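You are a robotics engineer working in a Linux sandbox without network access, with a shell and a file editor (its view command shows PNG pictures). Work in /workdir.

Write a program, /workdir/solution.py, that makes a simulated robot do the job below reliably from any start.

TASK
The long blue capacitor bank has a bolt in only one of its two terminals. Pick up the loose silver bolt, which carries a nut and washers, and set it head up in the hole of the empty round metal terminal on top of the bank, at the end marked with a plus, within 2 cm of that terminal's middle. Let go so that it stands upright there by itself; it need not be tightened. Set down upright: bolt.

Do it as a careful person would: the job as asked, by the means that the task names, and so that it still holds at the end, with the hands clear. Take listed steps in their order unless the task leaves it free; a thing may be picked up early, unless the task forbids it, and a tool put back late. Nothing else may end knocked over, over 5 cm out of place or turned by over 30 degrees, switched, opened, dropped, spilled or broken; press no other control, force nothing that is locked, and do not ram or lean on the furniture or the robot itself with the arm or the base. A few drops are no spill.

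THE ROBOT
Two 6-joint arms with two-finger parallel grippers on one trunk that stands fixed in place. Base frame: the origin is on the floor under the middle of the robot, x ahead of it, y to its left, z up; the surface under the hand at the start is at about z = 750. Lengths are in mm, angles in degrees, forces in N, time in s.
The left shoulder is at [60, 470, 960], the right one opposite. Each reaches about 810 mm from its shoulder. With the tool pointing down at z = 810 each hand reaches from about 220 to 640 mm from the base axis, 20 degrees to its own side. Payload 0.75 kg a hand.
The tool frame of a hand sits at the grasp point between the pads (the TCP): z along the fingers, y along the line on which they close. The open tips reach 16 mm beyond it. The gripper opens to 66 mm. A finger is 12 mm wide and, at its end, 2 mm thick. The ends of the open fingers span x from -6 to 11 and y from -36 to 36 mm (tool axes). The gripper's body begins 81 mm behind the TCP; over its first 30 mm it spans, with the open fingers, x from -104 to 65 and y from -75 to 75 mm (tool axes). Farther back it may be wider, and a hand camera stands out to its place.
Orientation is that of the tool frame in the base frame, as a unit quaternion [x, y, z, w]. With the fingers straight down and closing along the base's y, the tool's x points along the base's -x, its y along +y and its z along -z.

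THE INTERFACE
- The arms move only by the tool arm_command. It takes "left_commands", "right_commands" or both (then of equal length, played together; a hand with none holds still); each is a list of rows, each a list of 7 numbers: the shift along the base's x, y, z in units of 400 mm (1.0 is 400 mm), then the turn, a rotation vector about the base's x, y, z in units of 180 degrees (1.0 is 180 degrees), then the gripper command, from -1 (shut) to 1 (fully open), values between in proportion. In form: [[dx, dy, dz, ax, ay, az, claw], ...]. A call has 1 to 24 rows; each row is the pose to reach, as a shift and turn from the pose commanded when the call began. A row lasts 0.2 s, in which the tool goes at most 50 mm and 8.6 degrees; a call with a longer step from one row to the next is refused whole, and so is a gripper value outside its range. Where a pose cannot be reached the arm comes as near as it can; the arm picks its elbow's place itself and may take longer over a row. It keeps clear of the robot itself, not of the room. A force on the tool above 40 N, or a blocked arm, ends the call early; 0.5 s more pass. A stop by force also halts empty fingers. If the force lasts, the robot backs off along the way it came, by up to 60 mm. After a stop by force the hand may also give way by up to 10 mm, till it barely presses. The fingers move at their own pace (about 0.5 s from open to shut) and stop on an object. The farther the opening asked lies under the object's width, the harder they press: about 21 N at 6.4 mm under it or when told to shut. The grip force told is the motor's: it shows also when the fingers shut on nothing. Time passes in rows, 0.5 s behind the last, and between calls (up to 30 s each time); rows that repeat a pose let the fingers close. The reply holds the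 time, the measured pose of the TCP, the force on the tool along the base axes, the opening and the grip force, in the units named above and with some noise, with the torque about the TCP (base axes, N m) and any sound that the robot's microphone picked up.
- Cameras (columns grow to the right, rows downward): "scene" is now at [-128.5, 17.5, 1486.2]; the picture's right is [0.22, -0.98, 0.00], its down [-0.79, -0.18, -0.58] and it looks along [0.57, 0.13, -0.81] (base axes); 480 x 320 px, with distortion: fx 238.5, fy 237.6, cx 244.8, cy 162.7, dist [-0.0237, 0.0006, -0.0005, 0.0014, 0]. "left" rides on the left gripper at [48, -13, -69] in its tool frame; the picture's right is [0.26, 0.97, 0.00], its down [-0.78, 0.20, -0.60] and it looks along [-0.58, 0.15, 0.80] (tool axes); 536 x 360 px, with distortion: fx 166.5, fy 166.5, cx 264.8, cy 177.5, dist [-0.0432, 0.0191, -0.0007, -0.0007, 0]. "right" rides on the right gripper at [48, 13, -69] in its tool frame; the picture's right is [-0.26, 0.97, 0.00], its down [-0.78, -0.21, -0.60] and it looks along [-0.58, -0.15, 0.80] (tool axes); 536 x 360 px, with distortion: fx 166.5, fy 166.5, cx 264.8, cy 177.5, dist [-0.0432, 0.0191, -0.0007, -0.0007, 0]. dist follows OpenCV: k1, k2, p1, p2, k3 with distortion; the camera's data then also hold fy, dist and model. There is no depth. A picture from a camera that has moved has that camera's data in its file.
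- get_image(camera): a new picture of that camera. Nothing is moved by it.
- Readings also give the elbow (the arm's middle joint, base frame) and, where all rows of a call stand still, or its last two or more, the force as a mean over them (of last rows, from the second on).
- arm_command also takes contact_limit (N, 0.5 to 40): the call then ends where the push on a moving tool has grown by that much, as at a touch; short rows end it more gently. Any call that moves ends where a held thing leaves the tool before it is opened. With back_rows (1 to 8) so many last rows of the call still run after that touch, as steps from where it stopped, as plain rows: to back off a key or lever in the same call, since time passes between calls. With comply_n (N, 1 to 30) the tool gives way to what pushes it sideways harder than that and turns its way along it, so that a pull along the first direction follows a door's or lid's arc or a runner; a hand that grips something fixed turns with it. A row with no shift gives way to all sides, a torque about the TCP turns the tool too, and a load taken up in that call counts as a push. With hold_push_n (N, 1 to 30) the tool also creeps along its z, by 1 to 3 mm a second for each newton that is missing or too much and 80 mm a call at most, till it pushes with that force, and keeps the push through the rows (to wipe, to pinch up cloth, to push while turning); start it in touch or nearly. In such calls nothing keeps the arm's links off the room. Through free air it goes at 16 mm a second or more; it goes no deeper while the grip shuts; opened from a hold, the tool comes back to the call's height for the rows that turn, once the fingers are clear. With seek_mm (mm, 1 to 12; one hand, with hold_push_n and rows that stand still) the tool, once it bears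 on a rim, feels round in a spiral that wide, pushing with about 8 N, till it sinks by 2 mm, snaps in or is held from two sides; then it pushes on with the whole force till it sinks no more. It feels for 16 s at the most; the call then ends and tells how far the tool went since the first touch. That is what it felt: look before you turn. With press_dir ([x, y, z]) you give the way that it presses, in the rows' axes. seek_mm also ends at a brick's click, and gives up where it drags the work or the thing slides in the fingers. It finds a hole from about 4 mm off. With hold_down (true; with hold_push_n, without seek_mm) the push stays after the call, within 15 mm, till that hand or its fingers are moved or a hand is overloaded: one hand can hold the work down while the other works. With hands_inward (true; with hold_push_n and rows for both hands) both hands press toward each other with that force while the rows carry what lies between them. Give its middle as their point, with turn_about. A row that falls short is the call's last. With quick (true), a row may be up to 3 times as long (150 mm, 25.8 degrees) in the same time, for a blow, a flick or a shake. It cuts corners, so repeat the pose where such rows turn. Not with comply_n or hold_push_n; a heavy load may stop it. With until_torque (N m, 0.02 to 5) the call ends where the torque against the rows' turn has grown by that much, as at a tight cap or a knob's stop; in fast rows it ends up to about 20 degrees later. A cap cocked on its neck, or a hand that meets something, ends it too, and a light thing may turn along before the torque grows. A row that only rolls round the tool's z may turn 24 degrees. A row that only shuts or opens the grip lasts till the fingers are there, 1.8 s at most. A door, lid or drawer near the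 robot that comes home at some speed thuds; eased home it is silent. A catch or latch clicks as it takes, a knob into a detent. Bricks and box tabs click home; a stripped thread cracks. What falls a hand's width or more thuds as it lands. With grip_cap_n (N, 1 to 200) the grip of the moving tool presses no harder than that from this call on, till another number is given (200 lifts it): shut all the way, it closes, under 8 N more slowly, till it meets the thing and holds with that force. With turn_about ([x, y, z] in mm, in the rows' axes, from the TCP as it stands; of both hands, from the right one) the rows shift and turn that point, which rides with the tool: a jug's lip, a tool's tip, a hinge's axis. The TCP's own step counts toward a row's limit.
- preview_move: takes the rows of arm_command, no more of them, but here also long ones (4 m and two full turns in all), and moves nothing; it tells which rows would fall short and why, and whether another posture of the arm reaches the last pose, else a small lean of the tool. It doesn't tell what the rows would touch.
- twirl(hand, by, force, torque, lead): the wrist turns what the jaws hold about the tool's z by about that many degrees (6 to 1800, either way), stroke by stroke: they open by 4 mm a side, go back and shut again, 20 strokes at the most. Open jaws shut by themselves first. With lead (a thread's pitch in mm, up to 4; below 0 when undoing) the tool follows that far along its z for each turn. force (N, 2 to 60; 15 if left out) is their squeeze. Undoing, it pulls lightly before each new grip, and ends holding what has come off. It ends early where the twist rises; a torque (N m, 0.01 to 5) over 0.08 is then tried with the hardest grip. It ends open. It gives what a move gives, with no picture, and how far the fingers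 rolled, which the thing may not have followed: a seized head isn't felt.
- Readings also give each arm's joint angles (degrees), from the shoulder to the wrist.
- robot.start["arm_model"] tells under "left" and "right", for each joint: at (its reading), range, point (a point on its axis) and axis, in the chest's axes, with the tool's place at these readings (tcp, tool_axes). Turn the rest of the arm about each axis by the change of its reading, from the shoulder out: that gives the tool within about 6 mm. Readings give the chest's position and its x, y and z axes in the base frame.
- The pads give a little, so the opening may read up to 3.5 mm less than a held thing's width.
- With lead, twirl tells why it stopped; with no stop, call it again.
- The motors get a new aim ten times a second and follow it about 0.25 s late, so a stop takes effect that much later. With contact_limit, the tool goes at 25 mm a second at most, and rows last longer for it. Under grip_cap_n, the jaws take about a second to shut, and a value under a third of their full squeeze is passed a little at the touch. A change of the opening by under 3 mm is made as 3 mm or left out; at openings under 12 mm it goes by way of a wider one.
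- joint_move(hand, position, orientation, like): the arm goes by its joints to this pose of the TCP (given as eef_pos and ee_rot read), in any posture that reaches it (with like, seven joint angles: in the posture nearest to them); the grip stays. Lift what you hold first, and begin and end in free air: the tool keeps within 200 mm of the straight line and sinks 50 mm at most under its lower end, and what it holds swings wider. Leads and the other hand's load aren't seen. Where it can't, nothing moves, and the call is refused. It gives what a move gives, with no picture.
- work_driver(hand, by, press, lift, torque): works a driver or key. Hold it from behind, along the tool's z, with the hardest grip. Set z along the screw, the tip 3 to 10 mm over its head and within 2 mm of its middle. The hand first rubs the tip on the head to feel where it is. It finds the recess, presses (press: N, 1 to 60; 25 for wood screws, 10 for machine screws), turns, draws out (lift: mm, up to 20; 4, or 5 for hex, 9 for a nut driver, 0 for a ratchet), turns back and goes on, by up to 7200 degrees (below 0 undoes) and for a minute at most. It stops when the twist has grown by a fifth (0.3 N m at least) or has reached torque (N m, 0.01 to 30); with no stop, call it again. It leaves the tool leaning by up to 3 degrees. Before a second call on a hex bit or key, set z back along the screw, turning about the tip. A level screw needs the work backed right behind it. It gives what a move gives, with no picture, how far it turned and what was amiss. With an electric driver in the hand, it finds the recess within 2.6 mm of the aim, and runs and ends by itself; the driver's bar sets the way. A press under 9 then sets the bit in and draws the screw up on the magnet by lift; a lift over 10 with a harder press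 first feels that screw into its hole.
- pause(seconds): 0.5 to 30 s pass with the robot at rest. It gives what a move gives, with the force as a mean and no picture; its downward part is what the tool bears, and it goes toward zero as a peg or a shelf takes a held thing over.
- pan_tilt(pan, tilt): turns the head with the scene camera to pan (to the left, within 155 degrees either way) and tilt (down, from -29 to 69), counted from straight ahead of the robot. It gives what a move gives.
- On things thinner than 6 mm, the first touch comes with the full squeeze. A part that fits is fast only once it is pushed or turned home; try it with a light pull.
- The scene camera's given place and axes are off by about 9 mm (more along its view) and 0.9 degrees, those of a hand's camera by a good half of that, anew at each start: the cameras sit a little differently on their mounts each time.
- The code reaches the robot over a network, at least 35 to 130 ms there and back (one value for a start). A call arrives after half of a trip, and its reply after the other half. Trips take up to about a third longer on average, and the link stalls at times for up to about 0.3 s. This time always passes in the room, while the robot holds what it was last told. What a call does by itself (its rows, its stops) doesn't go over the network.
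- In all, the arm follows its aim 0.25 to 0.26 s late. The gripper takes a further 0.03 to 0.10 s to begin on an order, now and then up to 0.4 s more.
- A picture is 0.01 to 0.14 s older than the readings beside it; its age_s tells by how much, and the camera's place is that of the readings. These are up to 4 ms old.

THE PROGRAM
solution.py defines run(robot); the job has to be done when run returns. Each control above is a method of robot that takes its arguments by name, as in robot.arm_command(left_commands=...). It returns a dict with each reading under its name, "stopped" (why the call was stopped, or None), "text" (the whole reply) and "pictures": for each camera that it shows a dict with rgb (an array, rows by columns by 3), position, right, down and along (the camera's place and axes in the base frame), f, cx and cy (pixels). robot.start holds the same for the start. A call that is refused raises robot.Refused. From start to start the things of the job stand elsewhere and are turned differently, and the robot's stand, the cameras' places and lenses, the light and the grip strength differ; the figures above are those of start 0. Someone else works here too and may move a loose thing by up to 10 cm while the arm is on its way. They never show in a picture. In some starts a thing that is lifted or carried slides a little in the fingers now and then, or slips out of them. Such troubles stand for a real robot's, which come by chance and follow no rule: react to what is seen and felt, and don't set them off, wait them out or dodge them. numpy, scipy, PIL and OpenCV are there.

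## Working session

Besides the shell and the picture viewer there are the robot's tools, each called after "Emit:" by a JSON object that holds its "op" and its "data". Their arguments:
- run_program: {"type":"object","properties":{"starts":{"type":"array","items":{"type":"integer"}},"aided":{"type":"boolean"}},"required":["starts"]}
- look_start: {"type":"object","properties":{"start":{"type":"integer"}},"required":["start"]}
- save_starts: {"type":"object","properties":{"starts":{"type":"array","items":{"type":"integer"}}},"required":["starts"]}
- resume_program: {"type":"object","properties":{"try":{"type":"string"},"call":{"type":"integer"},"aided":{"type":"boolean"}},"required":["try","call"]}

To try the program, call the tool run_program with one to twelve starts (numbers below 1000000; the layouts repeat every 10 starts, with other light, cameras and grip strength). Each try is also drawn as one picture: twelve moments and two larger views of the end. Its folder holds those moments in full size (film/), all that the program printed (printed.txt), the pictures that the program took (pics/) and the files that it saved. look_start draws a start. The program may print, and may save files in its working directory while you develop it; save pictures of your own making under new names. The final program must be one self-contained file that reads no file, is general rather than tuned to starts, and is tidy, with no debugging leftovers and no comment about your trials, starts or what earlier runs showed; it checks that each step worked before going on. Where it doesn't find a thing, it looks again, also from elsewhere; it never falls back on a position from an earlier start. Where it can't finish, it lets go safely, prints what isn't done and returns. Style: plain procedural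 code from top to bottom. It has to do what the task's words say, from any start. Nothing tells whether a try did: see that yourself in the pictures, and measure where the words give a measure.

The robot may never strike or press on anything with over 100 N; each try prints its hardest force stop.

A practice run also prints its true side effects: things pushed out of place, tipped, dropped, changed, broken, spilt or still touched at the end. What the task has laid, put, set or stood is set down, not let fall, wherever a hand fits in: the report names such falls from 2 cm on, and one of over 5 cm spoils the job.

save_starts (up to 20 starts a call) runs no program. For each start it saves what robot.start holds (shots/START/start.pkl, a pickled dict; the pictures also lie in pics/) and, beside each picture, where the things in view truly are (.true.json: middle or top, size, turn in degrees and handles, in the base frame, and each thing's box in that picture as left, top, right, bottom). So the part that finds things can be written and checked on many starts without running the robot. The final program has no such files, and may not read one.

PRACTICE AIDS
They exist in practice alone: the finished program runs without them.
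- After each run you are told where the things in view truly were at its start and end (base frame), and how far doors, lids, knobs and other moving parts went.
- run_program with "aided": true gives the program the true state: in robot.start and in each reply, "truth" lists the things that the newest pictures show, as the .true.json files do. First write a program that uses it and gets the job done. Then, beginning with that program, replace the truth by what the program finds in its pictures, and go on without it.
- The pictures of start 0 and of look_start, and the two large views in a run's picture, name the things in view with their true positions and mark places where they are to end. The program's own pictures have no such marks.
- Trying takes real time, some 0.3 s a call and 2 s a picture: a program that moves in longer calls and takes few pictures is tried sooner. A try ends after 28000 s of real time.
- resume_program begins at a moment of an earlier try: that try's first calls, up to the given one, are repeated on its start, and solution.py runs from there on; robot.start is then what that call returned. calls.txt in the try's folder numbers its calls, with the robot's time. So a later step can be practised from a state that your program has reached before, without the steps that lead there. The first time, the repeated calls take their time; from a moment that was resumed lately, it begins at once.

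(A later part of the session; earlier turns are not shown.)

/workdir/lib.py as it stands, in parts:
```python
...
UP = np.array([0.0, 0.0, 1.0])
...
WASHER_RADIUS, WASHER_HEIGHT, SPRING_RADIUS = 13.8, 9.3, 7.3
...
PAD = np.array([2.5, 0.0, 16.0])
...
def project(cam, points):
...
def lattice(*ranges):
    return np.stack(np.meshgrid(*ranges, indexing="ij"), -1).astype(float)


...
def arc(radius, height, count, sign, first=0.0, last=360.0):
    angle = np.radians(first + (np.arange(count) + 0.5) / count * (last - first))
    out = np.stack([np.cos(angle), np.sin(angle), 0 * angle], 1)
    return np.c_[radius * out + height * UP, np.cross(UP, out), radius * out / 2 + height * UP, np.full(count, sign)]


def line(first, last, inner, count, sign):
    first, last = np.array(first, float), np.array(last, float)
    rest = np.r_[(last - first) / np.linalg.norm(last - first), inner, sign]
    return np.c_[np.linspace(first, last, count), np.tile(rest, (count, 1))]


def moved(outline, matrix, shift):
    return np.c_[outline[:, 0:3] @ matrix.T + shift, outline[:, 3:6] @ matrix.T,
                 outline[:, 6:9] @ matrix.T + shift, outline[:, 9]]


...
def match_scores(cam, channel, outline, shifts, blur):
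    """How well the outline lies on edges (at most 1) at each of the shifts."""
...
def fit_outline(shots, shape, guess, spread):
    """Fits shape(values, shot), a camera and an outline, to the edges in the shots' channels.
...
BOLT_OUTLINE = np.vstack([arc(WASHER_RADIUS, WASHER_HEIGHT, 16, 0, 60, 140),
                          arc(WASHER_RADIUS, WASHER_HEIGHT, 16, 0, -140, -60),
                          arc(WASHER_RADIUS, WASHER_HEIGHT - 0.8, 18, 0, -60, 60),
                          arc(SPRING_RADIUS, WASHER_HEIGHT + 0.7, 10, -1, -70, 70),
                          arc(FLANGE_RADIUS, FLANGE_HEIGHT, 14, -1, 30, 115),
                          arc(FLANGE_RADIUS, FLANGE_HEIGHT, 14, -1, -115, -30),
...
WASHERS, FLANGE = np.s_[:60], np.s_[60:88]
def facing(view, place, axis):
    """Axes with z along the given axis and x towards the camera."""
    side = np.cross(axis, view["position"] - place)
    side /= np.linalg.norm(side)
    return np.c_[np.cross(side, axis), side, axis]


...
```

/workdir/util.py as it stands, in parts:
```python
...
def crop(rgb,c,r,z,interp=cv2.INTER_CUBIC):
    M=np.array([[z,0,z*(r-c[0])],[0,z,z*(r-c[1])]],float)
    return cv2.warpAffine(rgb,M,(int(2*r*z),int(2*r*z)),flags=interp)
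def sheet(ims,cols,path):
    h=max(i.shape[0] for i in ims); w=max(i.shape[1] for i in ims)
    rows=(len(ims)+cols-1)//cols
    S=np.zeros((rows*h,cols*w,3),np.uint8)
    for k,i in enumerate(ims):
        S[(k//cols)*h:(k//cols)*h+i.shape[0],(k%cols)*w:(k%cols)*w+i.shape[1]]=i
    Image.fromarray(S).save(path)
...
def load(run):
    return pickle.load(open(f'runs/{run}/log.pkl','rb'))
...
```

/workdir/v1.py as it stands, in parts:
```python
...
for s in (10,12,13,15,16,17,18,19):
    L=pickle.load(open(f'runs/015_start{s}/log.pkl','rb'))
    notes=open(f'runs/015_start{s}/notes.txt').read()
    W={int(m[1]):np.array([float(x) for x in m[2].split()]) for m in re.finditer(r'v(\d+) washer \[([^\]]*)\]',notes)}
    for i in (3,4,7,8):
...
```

View /tmp/see.png

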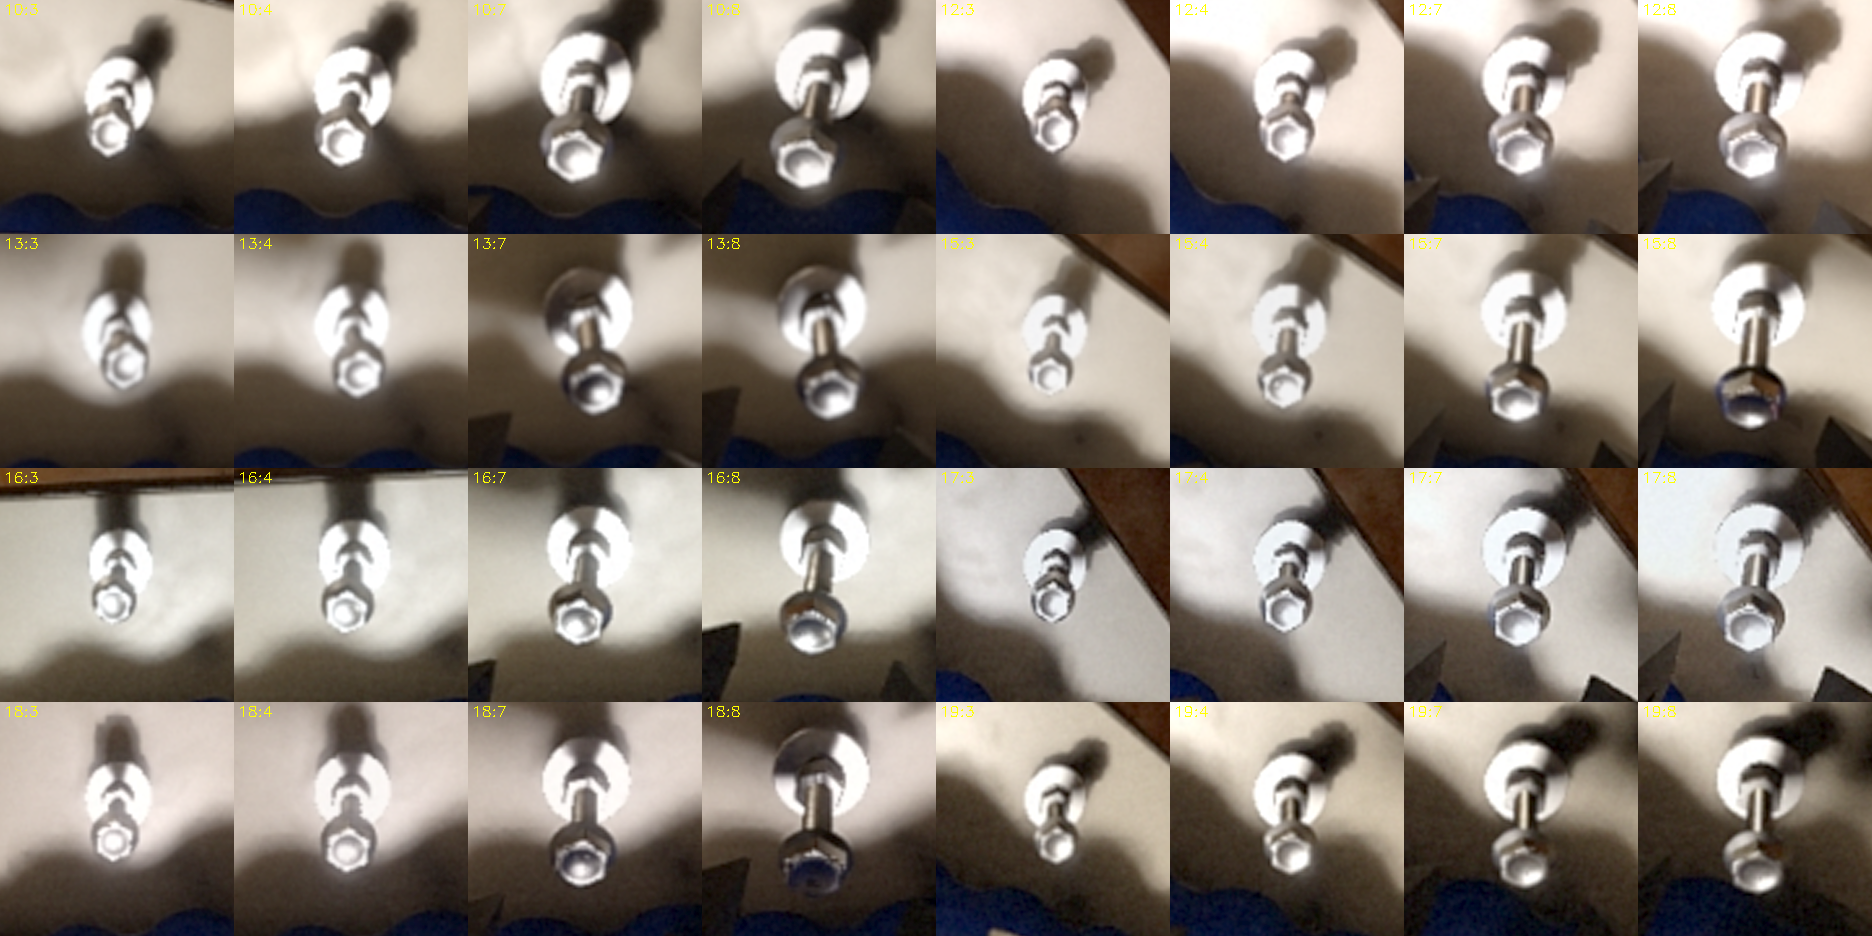

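```bash
cd /workdir && cat > v2.py <<'E'
import pickle,numpy as np,cv2,util,re,sys
ims=[]
for s,i in ((10,8),(12,8),(15,8),(16,8),(17,7),(18,7),(19,8),(13,6)):
    L=pickle.load(open(f'runs/015_start{s}/log.pkl','rb'))
    notes=open(f'runs/015_start{s}/notes.txt').read()
    W={int(m[1]):np.array([float(x) for x in m[2].split()]) for m in re.finditer(r'v(\d+) washer \[([^\]]*)\]',notes)}
    v=L[i][0]; c=util.project(v,W[i]+[0,0,32])[0]
    im=util.gam(util.crop(v['rgb'],c,36,8),0.8)[:,100:-100].copy()
    cv2.putText(im,f'{s}:{i}',(3,14),0,0.5,(255,255,0),1)
    ims.append(im)
util.sheet(ims,4,'/tmp/see.png')
E
python v2.py; cat boltfit.py; cat exp4.py | head -100
```

```text
from lib import *
import lib

def gradient(channel, blur):
    smooth = cv2.GaussianBlur(channel.astype(np.float32), (0, 0), blur)
    return np.dstack([cv2.Scharr(smooth, cv2.CV_32F, 1, 0), cv2.Scharr(smooth, cv2.CV_32F, 0, 1)]) / 32

def parts(rw=13.8, hw=9.3, rf=9.0, hf=46.0, rn=7.3, hn=10.0, rs=3.9):
    washer = np.vstack([arc(rw, hw, 16, 0, 60, 140), arc(rw, hw, 16, 0, -140, -60), arc(rw, hw - 0.8, 18, 0, -60, 60)])
    nut = arc(rn, hn, 10, -1, -70, 70)
    flange = np.vstack([arc(rf, hf, 14, -1, 30, 115), arc(rf, hf, 14, -1, -115, -30)])
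    shank = np.vstack([line([0, s * rs, 21], [0, s * rs, 28], 25 * UP, 5, 0) for s in (1, -1)])
    return washer, nut, flange, shank

def hexagon(yaw, sign=0, r=6.4, h=51.6):
    side = line([r, -2, h], [r, 2, h], h * UP, 4, sign)
    turns = Rotation.from_euler("z", yaw + np.arange(0, 360, 60)[:, None], degrees=True).as_matrix()
    return np.vstack([moved(side, matrix, 0.0) for matrix in turns])

WASHER, NUT, FLANGE, SHANK = parts()
BODY = np.vstack([WASHER, NUT, FLANGE, SHANK])

def fit_bolt(view, tip, axis, body=None):
    body = BODY if body is None else body
    base = facing(view, tip, axis)
    def pose(values):
        return values[:3], base @ tilted(values[3:5]).apply(UP)
    def shape(values, shot):
        foot, direction = pose(values)
        return shot, moved(body, facing(shot, foot, direction), foot)
    values, borne = fit_outline([view], shape, np.r_[tip, 0, 0], [10, 10, 10, 8, 8])
    tip, axis = pose(values)
    return {"tip": tip, "axis": axis, "washer": borne[:50].mean(), "nut": borne[50:60].mean(), "head": borne[60:88].mean(), "support": borne.mean()}

def standing_bolts(view, feet, step, count, slack=5):
    face = facing(view, feet.reshape(-1, 3).mean(0), UP)
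    washer = match_scores(view, view["channel"], moved(np.vstack([WASHER[::2], NUT[::2]]), face, 0.0), feet, 1.0)
    head = match_scores(view, view["channel"], moved(FLANGE[::2], face, 0.0), feet, 1.0)
    slack = int(np.ceil(slack / step))
    total = washer + 0.5 * maximum_filter(head, (2 * slack + 1, 2 * slack + 1, 1))
    peaks = np.argwhere(total == maximum_filter(total, (2 * slack + 1, 2 * slack + 1, 9)))
    found = []
    for i, j, k in sorted(peaks, key=lambda peak: -total[tuple(peak)])[:count]:
        near = np.s_[max(i - slack, 0):i + slack + 1, max(j - slack, 0):j + slack + 1, k]
        top = feet[near].reshape(-1, 3)[head[near].argmax()] + FLANGE_HEIGHT * UP
        disc = feet[i, j, k] + WASHER_HEIGHT * UP
        axis = (top - disc) / np.linalg.norm(top - disc)
        found.append(dict(fit_bolt(view, disc - WASHER_HEIGHT * axis, axis), score=total[i, j, k]))
    return sorted(found, key=lambda bolt: -bolt["support"])

def draw(view, bolt, r=None, size=300, label=''):
    import util
    o = moved(BODY, facing(view, bolt['tip'], bolt['axis']), bolt['tip'])
    px = project(view, o[:, :3]); c = (px.min(0) + px.max(0)) / 2; r = r or np.ptp(px, axis=0).max() * 0.7
    z = size / 2 / r
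    im = util.crop(util.gam(view['rgb'], 0.6), c, r, z)
    for u in px: cv2.circle(im, (int(round(z * (u[0] - c[0] + r))), int(round(z * (u[1] - c[1] + r)))), 1, (0, 255, 0), -1)
    cv2.putText(im, label, (3, 15), 0, 0.5, (255, 255, 0), 1)
    return im
def upright_near(view, tip, radius):
    span = np.arange(-radius, radius + 0.1, 0.7)
    feet = tip + lattice(span, span, [-2.5, 0.0, 2.5])
    outline = moved(BOLT_OUTLINE, facing(view, tip, UP), 0.0)
    guess = feet.reshape(-1, 3)[match_scores(view, view["channel"], outline[::2], feet, 1.0).argmax()]
    bolt = fit_bolt(view, guess, UP, 0.5)
    note("upright", bolt)
    return bolt if bolt["washer"] > 0.45 and bolt["support"] > 0.5 else None


def fuse(estimate, view, place):
    ray = place - view["position"]
    reach = np.linalg.norm(ray)
    noise = 0.3 ** 2 * np.eye(3) + 0.012 ** 2 * np.outer(ray, ray)
    if estimate is None:
        return {"place": place, "doubt": noise, "from": view["position"]}
    doubt = estimate["doubt"] + (0.012 * np.linalg.norm(view["position"] - estimate["from"])) ** 2 * np.eye(3)
    gain = doubt @ np.linalg.inv(doubt + noise)
    return {"place": estimate["place"] + gain @ (place - estimate["place"]), "doubt": doubt - gain @ doubt, "from": view["position"]}


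def stroke_to(arm, place, turn, point, sideways, height, tries=6):
    for _ in range(tries):
        if tool_point(arm, point)[2] < place[2] + 10:
            move(arm, place + 32 * UP, turn, point)
            move(arm, place + 16 * UP, turn, point, pace=8)
        move(arm, place, turn, point, pace=5)
        for _ in range(3):
            miss = place - tool_point(arm, point)
            note("stroke", miss)
            if abs(miss[2]) > height:
                break
            if np.hypot(*miss[:2]) < sideways:
                return True
            move(arm, place - miss[2] * UP, tool_pose(arm)[1], point)
    return False


def run(robot):
    truth = {t["name"]: t for t in robot.start["truth"]}
    bank = np.array(truth["supercapacitor bank"]["centre"])
    goal = bank + [-25, 161, 72]
    right = take_arm(robot, "right")
    if tool_pose(right)[0][1] > -350:
        move(right, np.array([330.0, -420.0, 1060.0]), attitude(0, 0))
    arm = take_arm(robot, "left")
    command(arm, max(1130 - tool_pose(arm)[0][2], 0) * UP, rest=0)
    calibrate_camera(arm)

    turn = attitude(0, GRASP_LEAN)
    move(arm, np.array([bank[0] - 100, bank[1], 980]), turn)
    view = look(arm)
    yaw = _LAST["truth"]["plus terminal bolt"]["yaw"]
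    turn = attitude((yaw + 25) % 60 - 25, 6)
    feet = lattice(np.arange(-150, -30, 1.5), np.arange(-220, 220, 1.5), [0.0]) + [bank[0], bank[1], TABLE_Z]
    found = standing_bolts(view, feet, 1.5, 4)
    note("survey", found)
    tip = found[0]["tip"]
    tip = view["position"] + (tip - view["position"]) * (TABLE_Z - view["position"][2]) / (tip[2] - view["position"][2])
    set_opening(arm, 36.0)
    H = 49.5
    for gap, radius, heights in ((100, 25, (-10, 0, 10)), (60, 12, (0,))):
        settle(arm, tip + (H + gap) * UP, turn, sideways=0.6 + gap / 12, height=1.5 + gap / 6)
        bolt = bolt_near(look(arm), tip, radius, heights)
        if bolt:
            tip = level_by(arm, bolt["axis"], bolt["tip"])
    est = None
    for gap, side in ((32, 28), (32, -28), (16, 0)):
        move(arm, tip + (H + gap) * UP + [0, side, 0], turn, pace=12)
        view = look(arm)
        bolt = upright_near(view, tip, 5)
        if bolt:
            est = fuse(est, view, bolt["tip"]); tip = est["place"]
        note("est", tip, tool_point(arm, PAD) - tip)
    set_opening(arm, 26.0)
    move(arm, tip + 55 * UP, turn)
    for _ in range(22):
        rel = tool_point(arm, PAD) - tip
        if np.hypot(*rel[:2]) > 1.0:
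            command(arm, np.r_[-rel[:2] * 0.8, 0]); continue
        if rel[2] < 55:
            arm["opening"] = 0.0
            command(arm, np.zeros(3), rest=5, grip_cap_n=3.0)
            note("gauge", arm["reading"]["left_opening"], arm["reading"]["left_gripper_force"], tool_point(arm, PAD) - tip)
            view = look(arm)
            set_opening(arm, 26.0)
            b = upright_near(look(arm), tip, 3)
            if b: tip = np.r_[b["tip"][:2], tip[2]]
        if rel[2] < 45: break
        command(arm, -max(1.0, rel[2] - 54) * UP)
```

View /tmp/see.png

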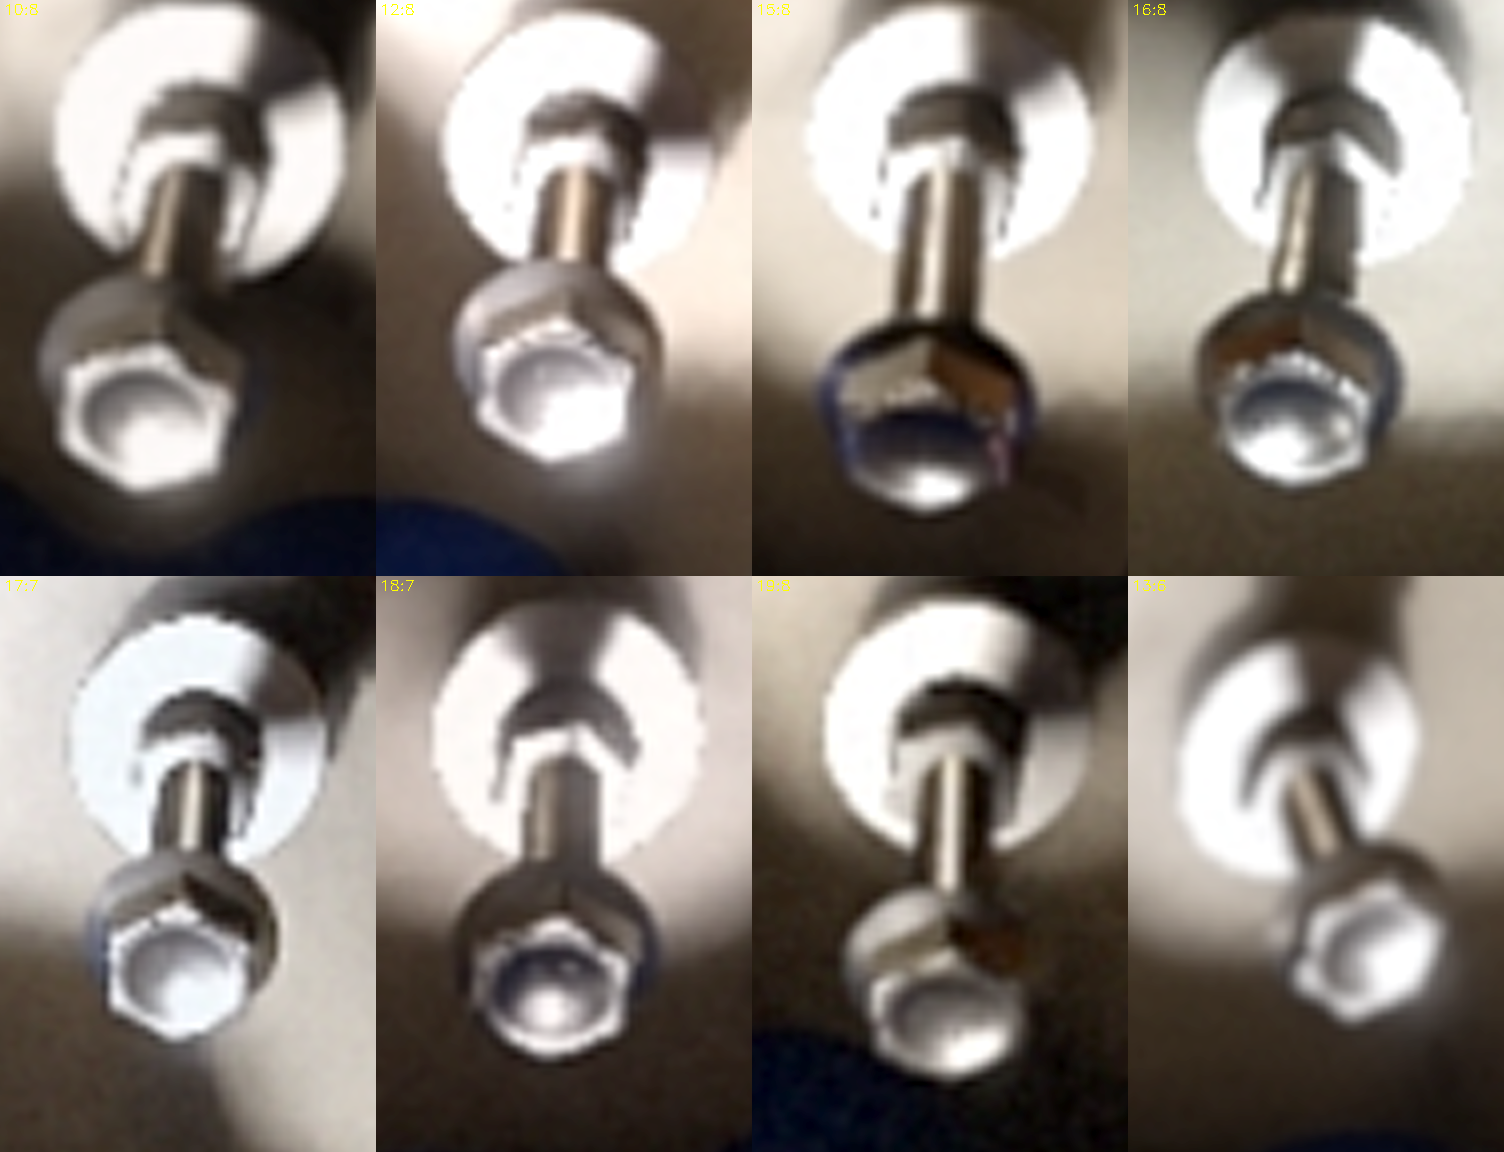

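```bash
cd /workdir && cat > hb.py <<'E'
from lib import *
import pickle,re,util
def chan(v): return 160*(v["rgb"][...,:2].mean(2)/160)**0.7
def hexagon(yaw,r=6.4,h=0.0):
    side=line([r,-2.2,h],[r,2.2,h],h*UP,4,1)
    turns=Rotation.from_euler("z",yaw+30+np.arange(0,360,60)[:,None],degrees=True).as_matrix()
    return np.vstack([moved(side,m,0.0) for m in turns])
WASH=moved(BOLT_OUTLINE[WASHERS],np.eye(3),-WASHER_HEIGHT*UP)
FL=np.vstack([arc(9.0,-5.8,12,0,20,110),arc(9.0,-5.8,12,0,-110,-20)])
def fit_washer(view,c,radius,step=1.0):
    span=np.arange(-radius,radius+.1,step)
    pl=c+lattice(span,span,[-6.,0,6.])
    o=moved(WASH,facing(view,c,UP),0.0)
    g=pl.reshape(-1,3)[match_scores(view,view["channel"],o[::2],pl,1.0).argmax()]
    val,b=fit_outline([view],lambda v,s:(s,moved(o,np.eye(3),v)),g,[8,8,8])
    return val,b.mean()
def fit_head(view,c,radius=6,yaws=np.arange(0,60,10),sp=1.5):
    span=np.arange(-radius,radius+.1,0.6)
    pl=c+lattice(span,span,[0.])
    fl=moved(FL,facing(view,c,UP),0.0)
    S=np.array([match_scores(view,view["channel"],np.vstack([hexagon(y),fl[::2]]),pl,0.8).ravel() for y in yaws])
    i,j=np.unravel_index(S.argmax(),S.shape)
    val,b=fit_outline([view],lambda v,s:(s,moved(np.vstack([hexagon(v[3]),fl]),np.eye(3),v[:3])),np.r_[pl.reshape(-1,3)[j],yaws[i]],[8,8,sp,20])
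    return val,b[:24].mean(),b[24:].mean(),S.max()
if __name__=='__main__':
    np.set_printoptions(precision=1,suppress=True)
    out={};ims=[]
    for s in (10,12,13,15,16,17,18,19):
        L=pickle.load(open(f'runs/015_start{s}/log.pkl','rb'))
        notes=open(f'runs/015_start{s}/notes.txt').read()
        W={int(m[1]):np.array([float(x) for x in m[2].split()]) for m in re.finditer(r'v(\d+) washer \[([^\]]*)\]',notes)}
        yaw=L[2][3]['plus terminal bolt']['yaw']
        print('start',s,'yaw',yaw%60)
        out[s]=[]
        for i in range(2,9):
            v=dict(L[i][0]); v['channel']=chan(v)
            w,ws=fit_washer(v,W[i]+9.3*UP,3)
            h,hs,fs,sc=fit_head(v,w+42.5*UP)
            print(i,w,round(ws,2),h[:3]-w,'dyaw %.0f'%((h[3]-yaw+30)%60-30),'%.2f %.2f %.2f'%(hs,fs,sc))
            out[s].append((v,w,ws,h,hs,fs,L[i][1],L[i][2]))
            o=np.vstack([moved(WASH,facing(v,w,UP),w),moved(np.vstack([hexagon(h[3]),moved(FL,facing(v,h[:3],UP),0)]),np.eye(3),h[:3])])
            px=project(v,o[:,:3]); c=(px.min(0)+px.max(0))/2; r=np.ptp(px,axis=0).max()*0.6; z=100/r
            im=util.crop(util.gam(v['rgb'],0.9),c,r,z)
            for u in px: cv2.circle(im,(int(round(z*(u[0]-c[0]+r))),int(round(z*(u[1]-c[1]+r)))),1,(0,255,0),-1)
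            ims.append(im[:,20:-20])
    pickle.dump(out,open('hb.pkl','wb'))
    util.sheet([ims[7*c+r] for r in range(7) for c in range(8)],8,'/tmp/see.png')
E
python hb.py
```

```text
start 10 yaw 52.0
2 [257.1 120.6 763.4] 0.85 [ 0.1 -2.5 41.4] dyaw 21 0.62 0.79 0.61
3 [253.5 120.  758.9] 0.93 [ 0.4 -2.4 39. ] dyaw 8 0.96 0.42 0.77
4 [254.3 118.2 758.5] 0.85 [ 1.1 -2.4 38.1] dyaw 7 1.00 0.33 0.78
5 [252.9 117.3 754.9] 1.0 [ 1.1 -3.2 38.8] dyaw 6 1.00 0.33 0.70
6 [256.8 116.5 758. ] 0.87 [-1.2 -2.5 42.5] dyaw 9 0.58 0.75 0.52
7 [255.3 116.9 756.6] 0.93 [ 1.3 -2.4 38.9] dyaw 5 1.00 0.62 0.76
8 [255.6 116.2 756.2] 0.95 [ 1.2 -2.5 39.5] dyaw 6 1.00 0.42 0.70
start 12 yaw 26.0
2 [314.8  40.1 767.9] 0.85 [-2.  -0.5 41.9] dyaw 12 1.00 0.54 0.73
3 [311.1  39.7 763.8] 0.83 [-0.6  0.1 36.8] dyaw 10 0.88 0.50 0.76
4 [308.8  38.4 763.6] 0.68 [-0.4  0.2 37.4] dyaw 12 0.96 0.71 0.77
5 [306.9  37.9 763.7] 0.48 [ 0.1 -0.1 36.3] dyaw 10 1.00 0.83 0.73
6 [307.3  36.9 764.7] 0.95 [ 0.8  1.9 36.1] dyaw 6 0.75 1.00 0.59
7 [306.7  37.3 762.9] 0.75 [-0.   0.5 38.2] dyaw 10 0.96 0.83 0.76
8 [304.9  36.1 765.3] 0.62 [ 1.   0.9 36.2] dyaw 10 0.92 0.83 0.72
start 13 yaw 54.0
2 [312.2   5.6 767.1] 0.97 [-1.3  1.9 41.8] dyaw 9 0.88 0.75 0.66
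3 [304.6   8.9 764.8] 0.78 [ 0.9  2.9 32.8] dyaw 14 1.00 0.83 0.71
4 [301.8   9.6 766.7] 0.9 [ 1.4  2.9 34.5] dyaw 15 0.79 0.75 0.75
5 [301.3  11.1 766.1] 0.92 [ 2.7  0.9 33.1] dyaw 14 0.21 1.00 0.34
6 [302.   10.6 759.9] 0.92 [-0.5  3.  40.5] dyaw 12 0.79 0.58 0.69
7 [299.   11.2 765.8] 0.68 [ 2.2  3.4 35.7] dyaw 16 0.67 0.71 0.65
8 [298.3  10.9 764.4] 0.8 [ 2.1  3.5 37. ] dyaw 16 0.75 0.58 0.69
start 15 yaw 17.0
2 [336.7 -24.9 754.3] 0.95 [ 6.4 -2.9 24.9] dyaw 20 0.75 0.62 0.50
3 [337.6 -21.2 756.3] 0.85 [ 2.9  0.9 38.6] dyaw 14 0.79 1.00 0.62
4 [339.7 -20.1 755.9] 0.92 [ 2.7  0.9 39.9] dyaw 15 0.96 0.92 0.76
5 [341.  -20.3 758.5] 0.87 [ 3.5  0.5 37.7] dyaw 15 0.96 1.00 0.76
6 [339.5 -19.8 755.1] 0.97 [ 2.5  1.  41.4] dyaw 12 1.00 0.67 0.70
7 [341.4 -19.5 755.6] 0.88 [ 2.7  0.9 40.9] dyaw 14 1.00 0.75 0.74
8 [341.7 -19.1 757. ] 0.93 [ 3.6  1.5 39.5] dyaw 21 0.50 0.71 0.47
start 16 yaw 40.0
2 [242.6 -30.  756.9] 0.98 [ 5.4 -5.3 22.6] dyaw 9 0.71 0.58 0.48
3 [241.8 -31.1 760.3] 0.9 [ 0.8 -0.8 38. ] dyaw 7 0.88 0.83 0.61
4 [241.  -31.3 759.9] 0.95 [ 1.1 -0.8 38.1] dyaw 10 1.00 0.92 0.72
5 [239.6 -31.7 758.8] 0.98 [ 0.9 -1.5 39.3] dyaw 7 0.83 0.96 0.70
6 [240.6 -32.2 762.3] 0.97 [ 1.8  0.4 37.1] dyaw 9 0.88 1.00 0.75
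7 [239.3 -31.5 762.3] 0.95 [ 2.2 -1.  36.5] dyaw 8 1.00 1.00 0.74
8 [239.5 -32.  760.4] 1.0 [ 2.  -0.9 38.6] dyaw 10 0.75 0.96 0.74
start 17 yaw 32.0
2 [245.6   5.6 758.1] 0.87 [ 3.5 -1.8 27.2] dyaw 15 0.67 0.71 0.45
3 [244.3   6.2 755.4] 0.85 [ 0.6  0.6 36.9] dyaw 13 1.00 0.79 0.67
4 [243.    5.6 755.4] 0.88 [-0.1 -0.1 41. ] dyaw 12 0.88 0.83 0.77
5 [242.8   5.2 754.9] 0.62 [-0.1 -0.5 41.6] dyaw 13 0.75 0.96 0.73
6 [241.2   5.1 758.1] 0.88 [ 0.5  0.7 39.5] dyaw 12 0.58 0.46 0.39
7 [242.1   5.7 755.6] 0.98 [-0.2 -0.3 41.8] dyaw 13 0.92 0.79 0.73
8 [242.5   5.8 754.1] 0.8 [-0.8 -1.  43.6] dyaw 14 0.88 0.75 0.75
start 18 yaw 42.0
2 [306.6 -16.8 760.4] 0.97 [ 0.5 -1.1 40.4] dyaw 9 1.00 0.96 0.74
3 [305.2 -18.9 763. ] 0.92 [ 1.9 -0.9 36.6] dyaw 12 1.00 0.83 0.75
4 [306.4 -19.9 759.5] 0.95 [ 0.8 -0.9 40.7] dyaw 11 1.00 0.79 0.79
5 [306.4 -21.6 758. ] 0.97 [ 0.9 -1.4 41. ] dyaw 12 0.96 0.79 0.71
6 [305.4 -20.9 763. ] 0.93 [ 1.9 -0.  38.6] dyaw 11 1.00 0.83 0.77
7 [306.3 -21.  760.1] 0.97 [ 1.  -0.9 40.9] dyaw 11 0.88 0.67 0.71
8 [306.4 -21.5 759.5] 0.8 [ 7.  -1.4 32.9] dyaw 14 0.29 0.62 0.35
start 19 yaw 22.0
2 [239.8  89.5 762.8] 0.87 [ 0.6  2.6 41.5] dyaw 20 1.00 0.54 0.72
3 [242.3  96.8 754.3] 0.77 [ 0.7  2.6 41.8] dyaw 18 0.92 0.54 0.72
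4 [243.3  99.3 755.9] 0.83 [ 0.7  2.8 41.5] dyaw 19 1.00 0.54 0.73
5 [246.3 101.3 758.7] 0.88 [ 1.7  2.7 39.7] dyaw 20 1.00 0.46 0.74
6 [240.9 101.2 755.5] 0.87 [ 1.   2.4 41.2] dyaw 15 0.79 0.88 0.55
7 [244.4 103.  755.2] 0.88 [ 0.4  2.5 42.4] dyaw 14 0.92 0.79 0.71
8 [244.4 103.2 755.9] 0.87 [ 0.9  2.6 42. ] dyaw 13 0.88 0.62 0.70
```

View /tmp/see.png

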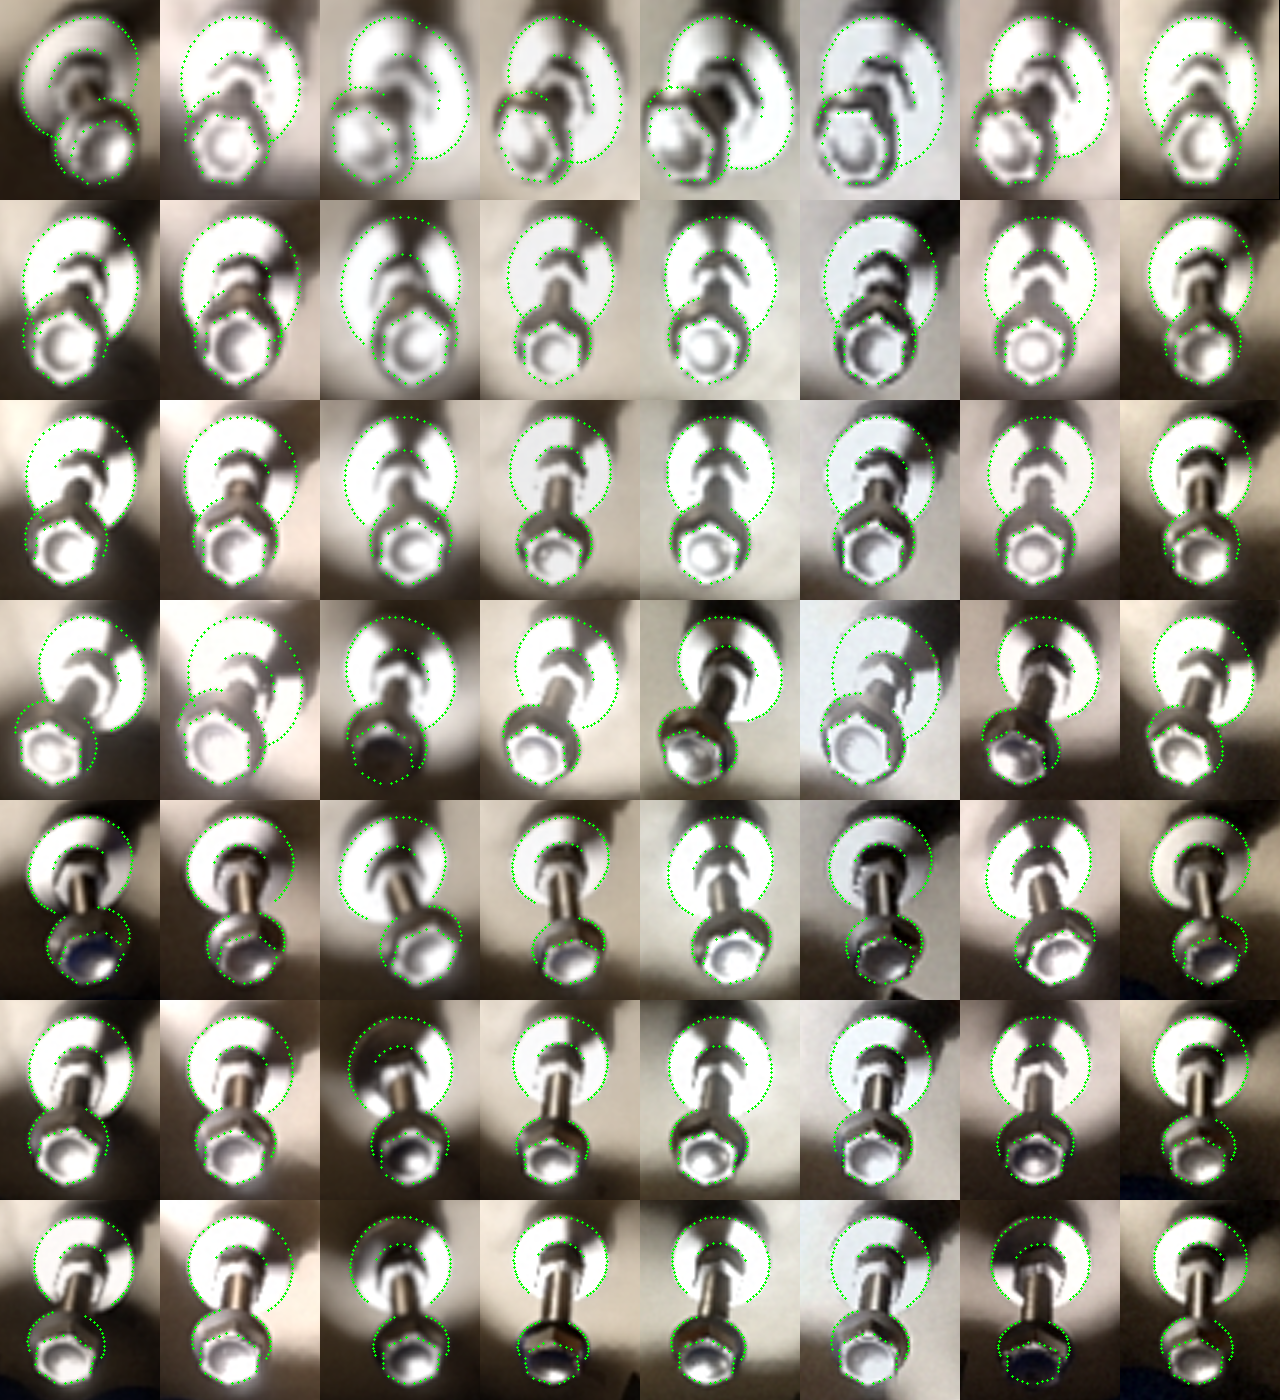

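```bash
cd /workdir && cat > hb2.py <<'E'
from lib import *
import pickle,sys
np.set_printoptions(precision=1,suppress=True,linewidth=200)
D=pickle.load(open('hb.pkl','rb'))
def bundle(obs,L=None,sw=0.25,usesize=0.02):
    n=len(obs)
    def res(x,full=False):
        w=x[:3]; R=Rotation.from_rotvec(x[3:6],degrees=True); ln=x[6] if L is None else L
        out=[];det=[]
        for k,(v,ww,ws,h,hs,fs,pos,q) in enumerate(obs):
            Rk=R*Rotation.from_rotvec(x[7+3*k:10+3*k],degrees=True)
            piv=pos+Rotation.from_quat(q).apply([0,0,-170.])
            cam=pos+R.apply(piv-pos)+Rk.apply(v['position']-piv)
            for tgt,meas,s,ok in ((w,ww,0.25,ws>0.45),(w+ln*UP,h[:3],0.35,hs>0.7)):
                d=Rk.apply(meas-v['position']); r=np.linalg.norm(d); d/=r
                e=tgt-cam; al=e@d; perp=e-al*d
                out+=list(ok*perp/(s*r/166))
                if tgt is w: out.append((al/r-1)/usesize)
                det.append((np.linalg.norm(perp),100*(al/r-1)))
        out+=list(x[7:]/sw); out+=list(x[3:6]/3); out.append((x[6]-42)/5)
        return det if full else np.array(out)
    x=least_squares(res,np.r_[obs[-1][1],0,0,0,42,np.zeros(3*n)],loss='soft_l1').x
    return x,np.array(res(x,True))
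if __name__=='__main__':
  for s,o in D.items():
    x,det=bundle(o[1:],None,usesize=0.1)
    print(s,x[:3],x[3:6],'L %.1f'%x[6],'rw',det[0::2,1],'rh',det[1::2,1],'perp',det[:,0].max().round(2),np.abs(x[7:]).max().round(2))
  for sel in ([1,2,3,4,5,6],[1,2,5],[1,2,3,4,5],[2,3,4],[1,2,5,6],[3,4,5,6]):
    print(sel)
    for s,o in D.items():
        x,det=bundle([o[i] for i in sel],42.0,usesize=0.03)
        R=Rotation.from_rotvec(x[3:6],degrees=True); pos,q=o[6][6:8]
        print('  ',s,pos+R.apply(Rotation.from_quat(q).apply(PAD))-x[:3]+9.3*UP,x[3:6],end='' if s in(10,13,16,18) else '\n')
E
python hb2.py
```

```text
10 [254.3 111.4 758.3] [-3.4  0.1  2.9] L 40.8 rw [ 0.5  0.2 -0.8 -1.3 -1.2 -1.5] rh [-0.4 -1.7 -2.7 -0.  -3.6 -3.8] perp 0.43 0.19
12 [304.6  36.6 760.2] [-1.1  2.4  0.9] L 41.9 rw [1.8 2.  2.6 2.5 2.  4.1] rh [-0.7 -0.7 -1.2 -1.6 -0.9 -0.5] perp 0.2 0.17
13 [297.5  15.8 760.7] [ 2.8  2.9 -0.1] L 43.8 rw [2.5 3.6 2.5 0.6 4.  3.1] rh [-3.3 -2.1 -5.3 -1.8 -2.9 -3.1] perp 0.45 0.19
15 [343.7 -19.6 758.1] [ 0.5 -2.3 -1.5] L 41.5 rw [-0.7 -1.1  0.2 -1.6 -1.6 -0.8] rh [-2.4 -2.7 -3.  -2.4 -2.9 -3.8] perp 0.21 0.18
16 [238.6 -32.5 759.5] [-0.5  1.3  1.6] L 42.0 rw [ 0.4  0.3 -0.2  1.7  2.   0.7] rh [-1.9 -2.5 -2.7 -2.2 -2.7 -3.1] perp 0.13 0.08
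17 [240.3   3.5 757.4] [-0.9  1.  -0.9] L 42.2 rw [-0.9 -1.1 -1.2  0.1 -1.2 -2.3] rh [-3.9 -2.3 -2.3 -2.  -2.2 -2. ] perp 0.29 0.12
18 [305.4 -22.5 761.3] [-1.2  0.1  0.5] L 42.0 rw [ 0.9 -1.  -1.8  0.8 -0.9 -1.4] rh [ -2.1  -2.3  -3.3  -2.2  -2.4 -11.9] perp 1.06 0.11
19 [245.1 106.5 758.3] [ 3.6 -1.1 -4. ] L 41.3 rw [-1.3 -1.1 -0.8 -0.6 -1.9 -1.6] rh [-1.3 -1.1 -2.4 -0.7 -1.5 -1.6] perp 0.17 0.12
[1, 2, 3, 4, 5, 6]
   10 [-0.1  5.7 61.8] [-3.4  0.7  3.1]   12 [ 2.1  1.  64.4] [-1.3  2.7  0.9]
   13 [ 0.5 -4.9 61.3] [3.1 2.4 0.2]   15 [-2.4 -0.6 57.3] [ 0.5 -2.2 -1.5]
   16 [-0.1  1.7 61. ] [-0.5  1.4  1.6]   17 [ 1.5  3.3 61.9] [-0.8  0.7 -0.8]
   18 [ 0.7  2.9 57.7] [-1.2  0.1  0.5]   19 [-1.  -4.  61.5] [ 3.4 -0.9 -4.2]
[1, 2, 5]
   10 [ 0.8  5.8 61. ] [-3.4  0.8  0.6]   12 [ 2.1  0.9 63.7] [-1.4  2.8  0.2]
   13 [ 1.1 -4.3 59.3] [2.7 2.7 1.2]   15 [-2.2 -0.6 57.3] [ 0.5 -2.2  0.1]
   16 [-0.2  1.6 61.1] [-0.5  1.4 -0.1]   17 [ 1.2  3.1 62.2] [-0.7  0.8 -0.2]
   18 [ 0.6  2.7 57.8] [-1.2  0.  -0. ]   19 [-0.6 -4.4 62.1] [ 3.7 -0.8 -0.4]
[1, 2, 3, 4, 5]
   10 [ 0.2  5.9 61.5] [-3.4  0.6  3.2]   12 [ 1.8  0.7 64.7] [-1.2  2.7  0.9]
   13 [ 0.3 -4.8 61.1] [ 2.8  2.4 -0. ]   15 [-2.4 -0.4 57.3] [ 0.5 -2.2 -1.5]
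   16 [-0.2  1.7 61.1] [-0.5  1.4  1.6]   17 [ 1.6  3.3 61.7] [-0.8  0.8 -0.9]
   18 [ 0.8  2.8 57.6] [-1.2  0.1  0.5]   19 [-1.1 -4.  61.8] [ 3.5 -0.9 -4.2]
[2, 3, 4]
   10 [ 0.1  5.9 61.6] [-3.4  0.7  3. ]   12 [ 1.7  0.5 65.2] [-1.1  2.6  0.9]
   13 [-0.4 -5.2 62.1] [ 3.   2.1 -0.4]   15 [-2.4 -0.4 57.3] [ 0.4 -2.2 -1.6]
   16 [-0.3  1.7 61.3] [-0.4  1.3  1.7]   17 [ 1.5  3.4 61.8] [-0.8  0.7 -0.8]
   18 [ 0.8  2.9 57.7] [-1.1  0.1  0.5]   19 [-1.  -3.8 61.5] [ 3.3 -0.9 -4.4]
[1, 2, 5, 6]
   10 [ 0.1  5.6 61.9] [-3.4  0.7  0.4]   12 [ 2.5  1.4 63.4] [-1.5  2.9  0.4]
   13 [ 1.4 -4.5 60.2] [3.  2.7 1.9]   15 [-2.4 -0.9 57.4] [ 0.5 -2.2  0.4]
   16 [ 0.   1.7 60.8] [-0.4  1.4  0. ]   17 [ 1.1  3.  62.4] [-0.7  0.7 -0.2]
   18 [ 0.3  2.9 58.1] [-1.2 -0.1 -0. ]   19 [-0.7 -4.3 61.7] [ 3.6 -0.9 -0.6]
[3, 4, 5, 6]
   10 [-0.4  5.5 62. ] [-3.5  0.7  3. ]   12 [ 2.1  1.  64.6] [-1.3  2.6  0.8]
   13 [ 0.3 -5.  61.9] [ 3.3  2.1 -0.2]   15 [-2.5 -0.7 57.3] [ 0.4 -2.2 -1.5]
   16 [ 0.1  1.7 60.8] [-0.4  1.5  1.7]   17 [ 1.4  3.1 62. ] [-0.8  0.6 -0.7]
   18 [ 0.7  3.  57.8] [-1.1  0.   0.5]   19 [-0.9 -4.1 61.3] [ 3.3 -0.9 -4.3]
```

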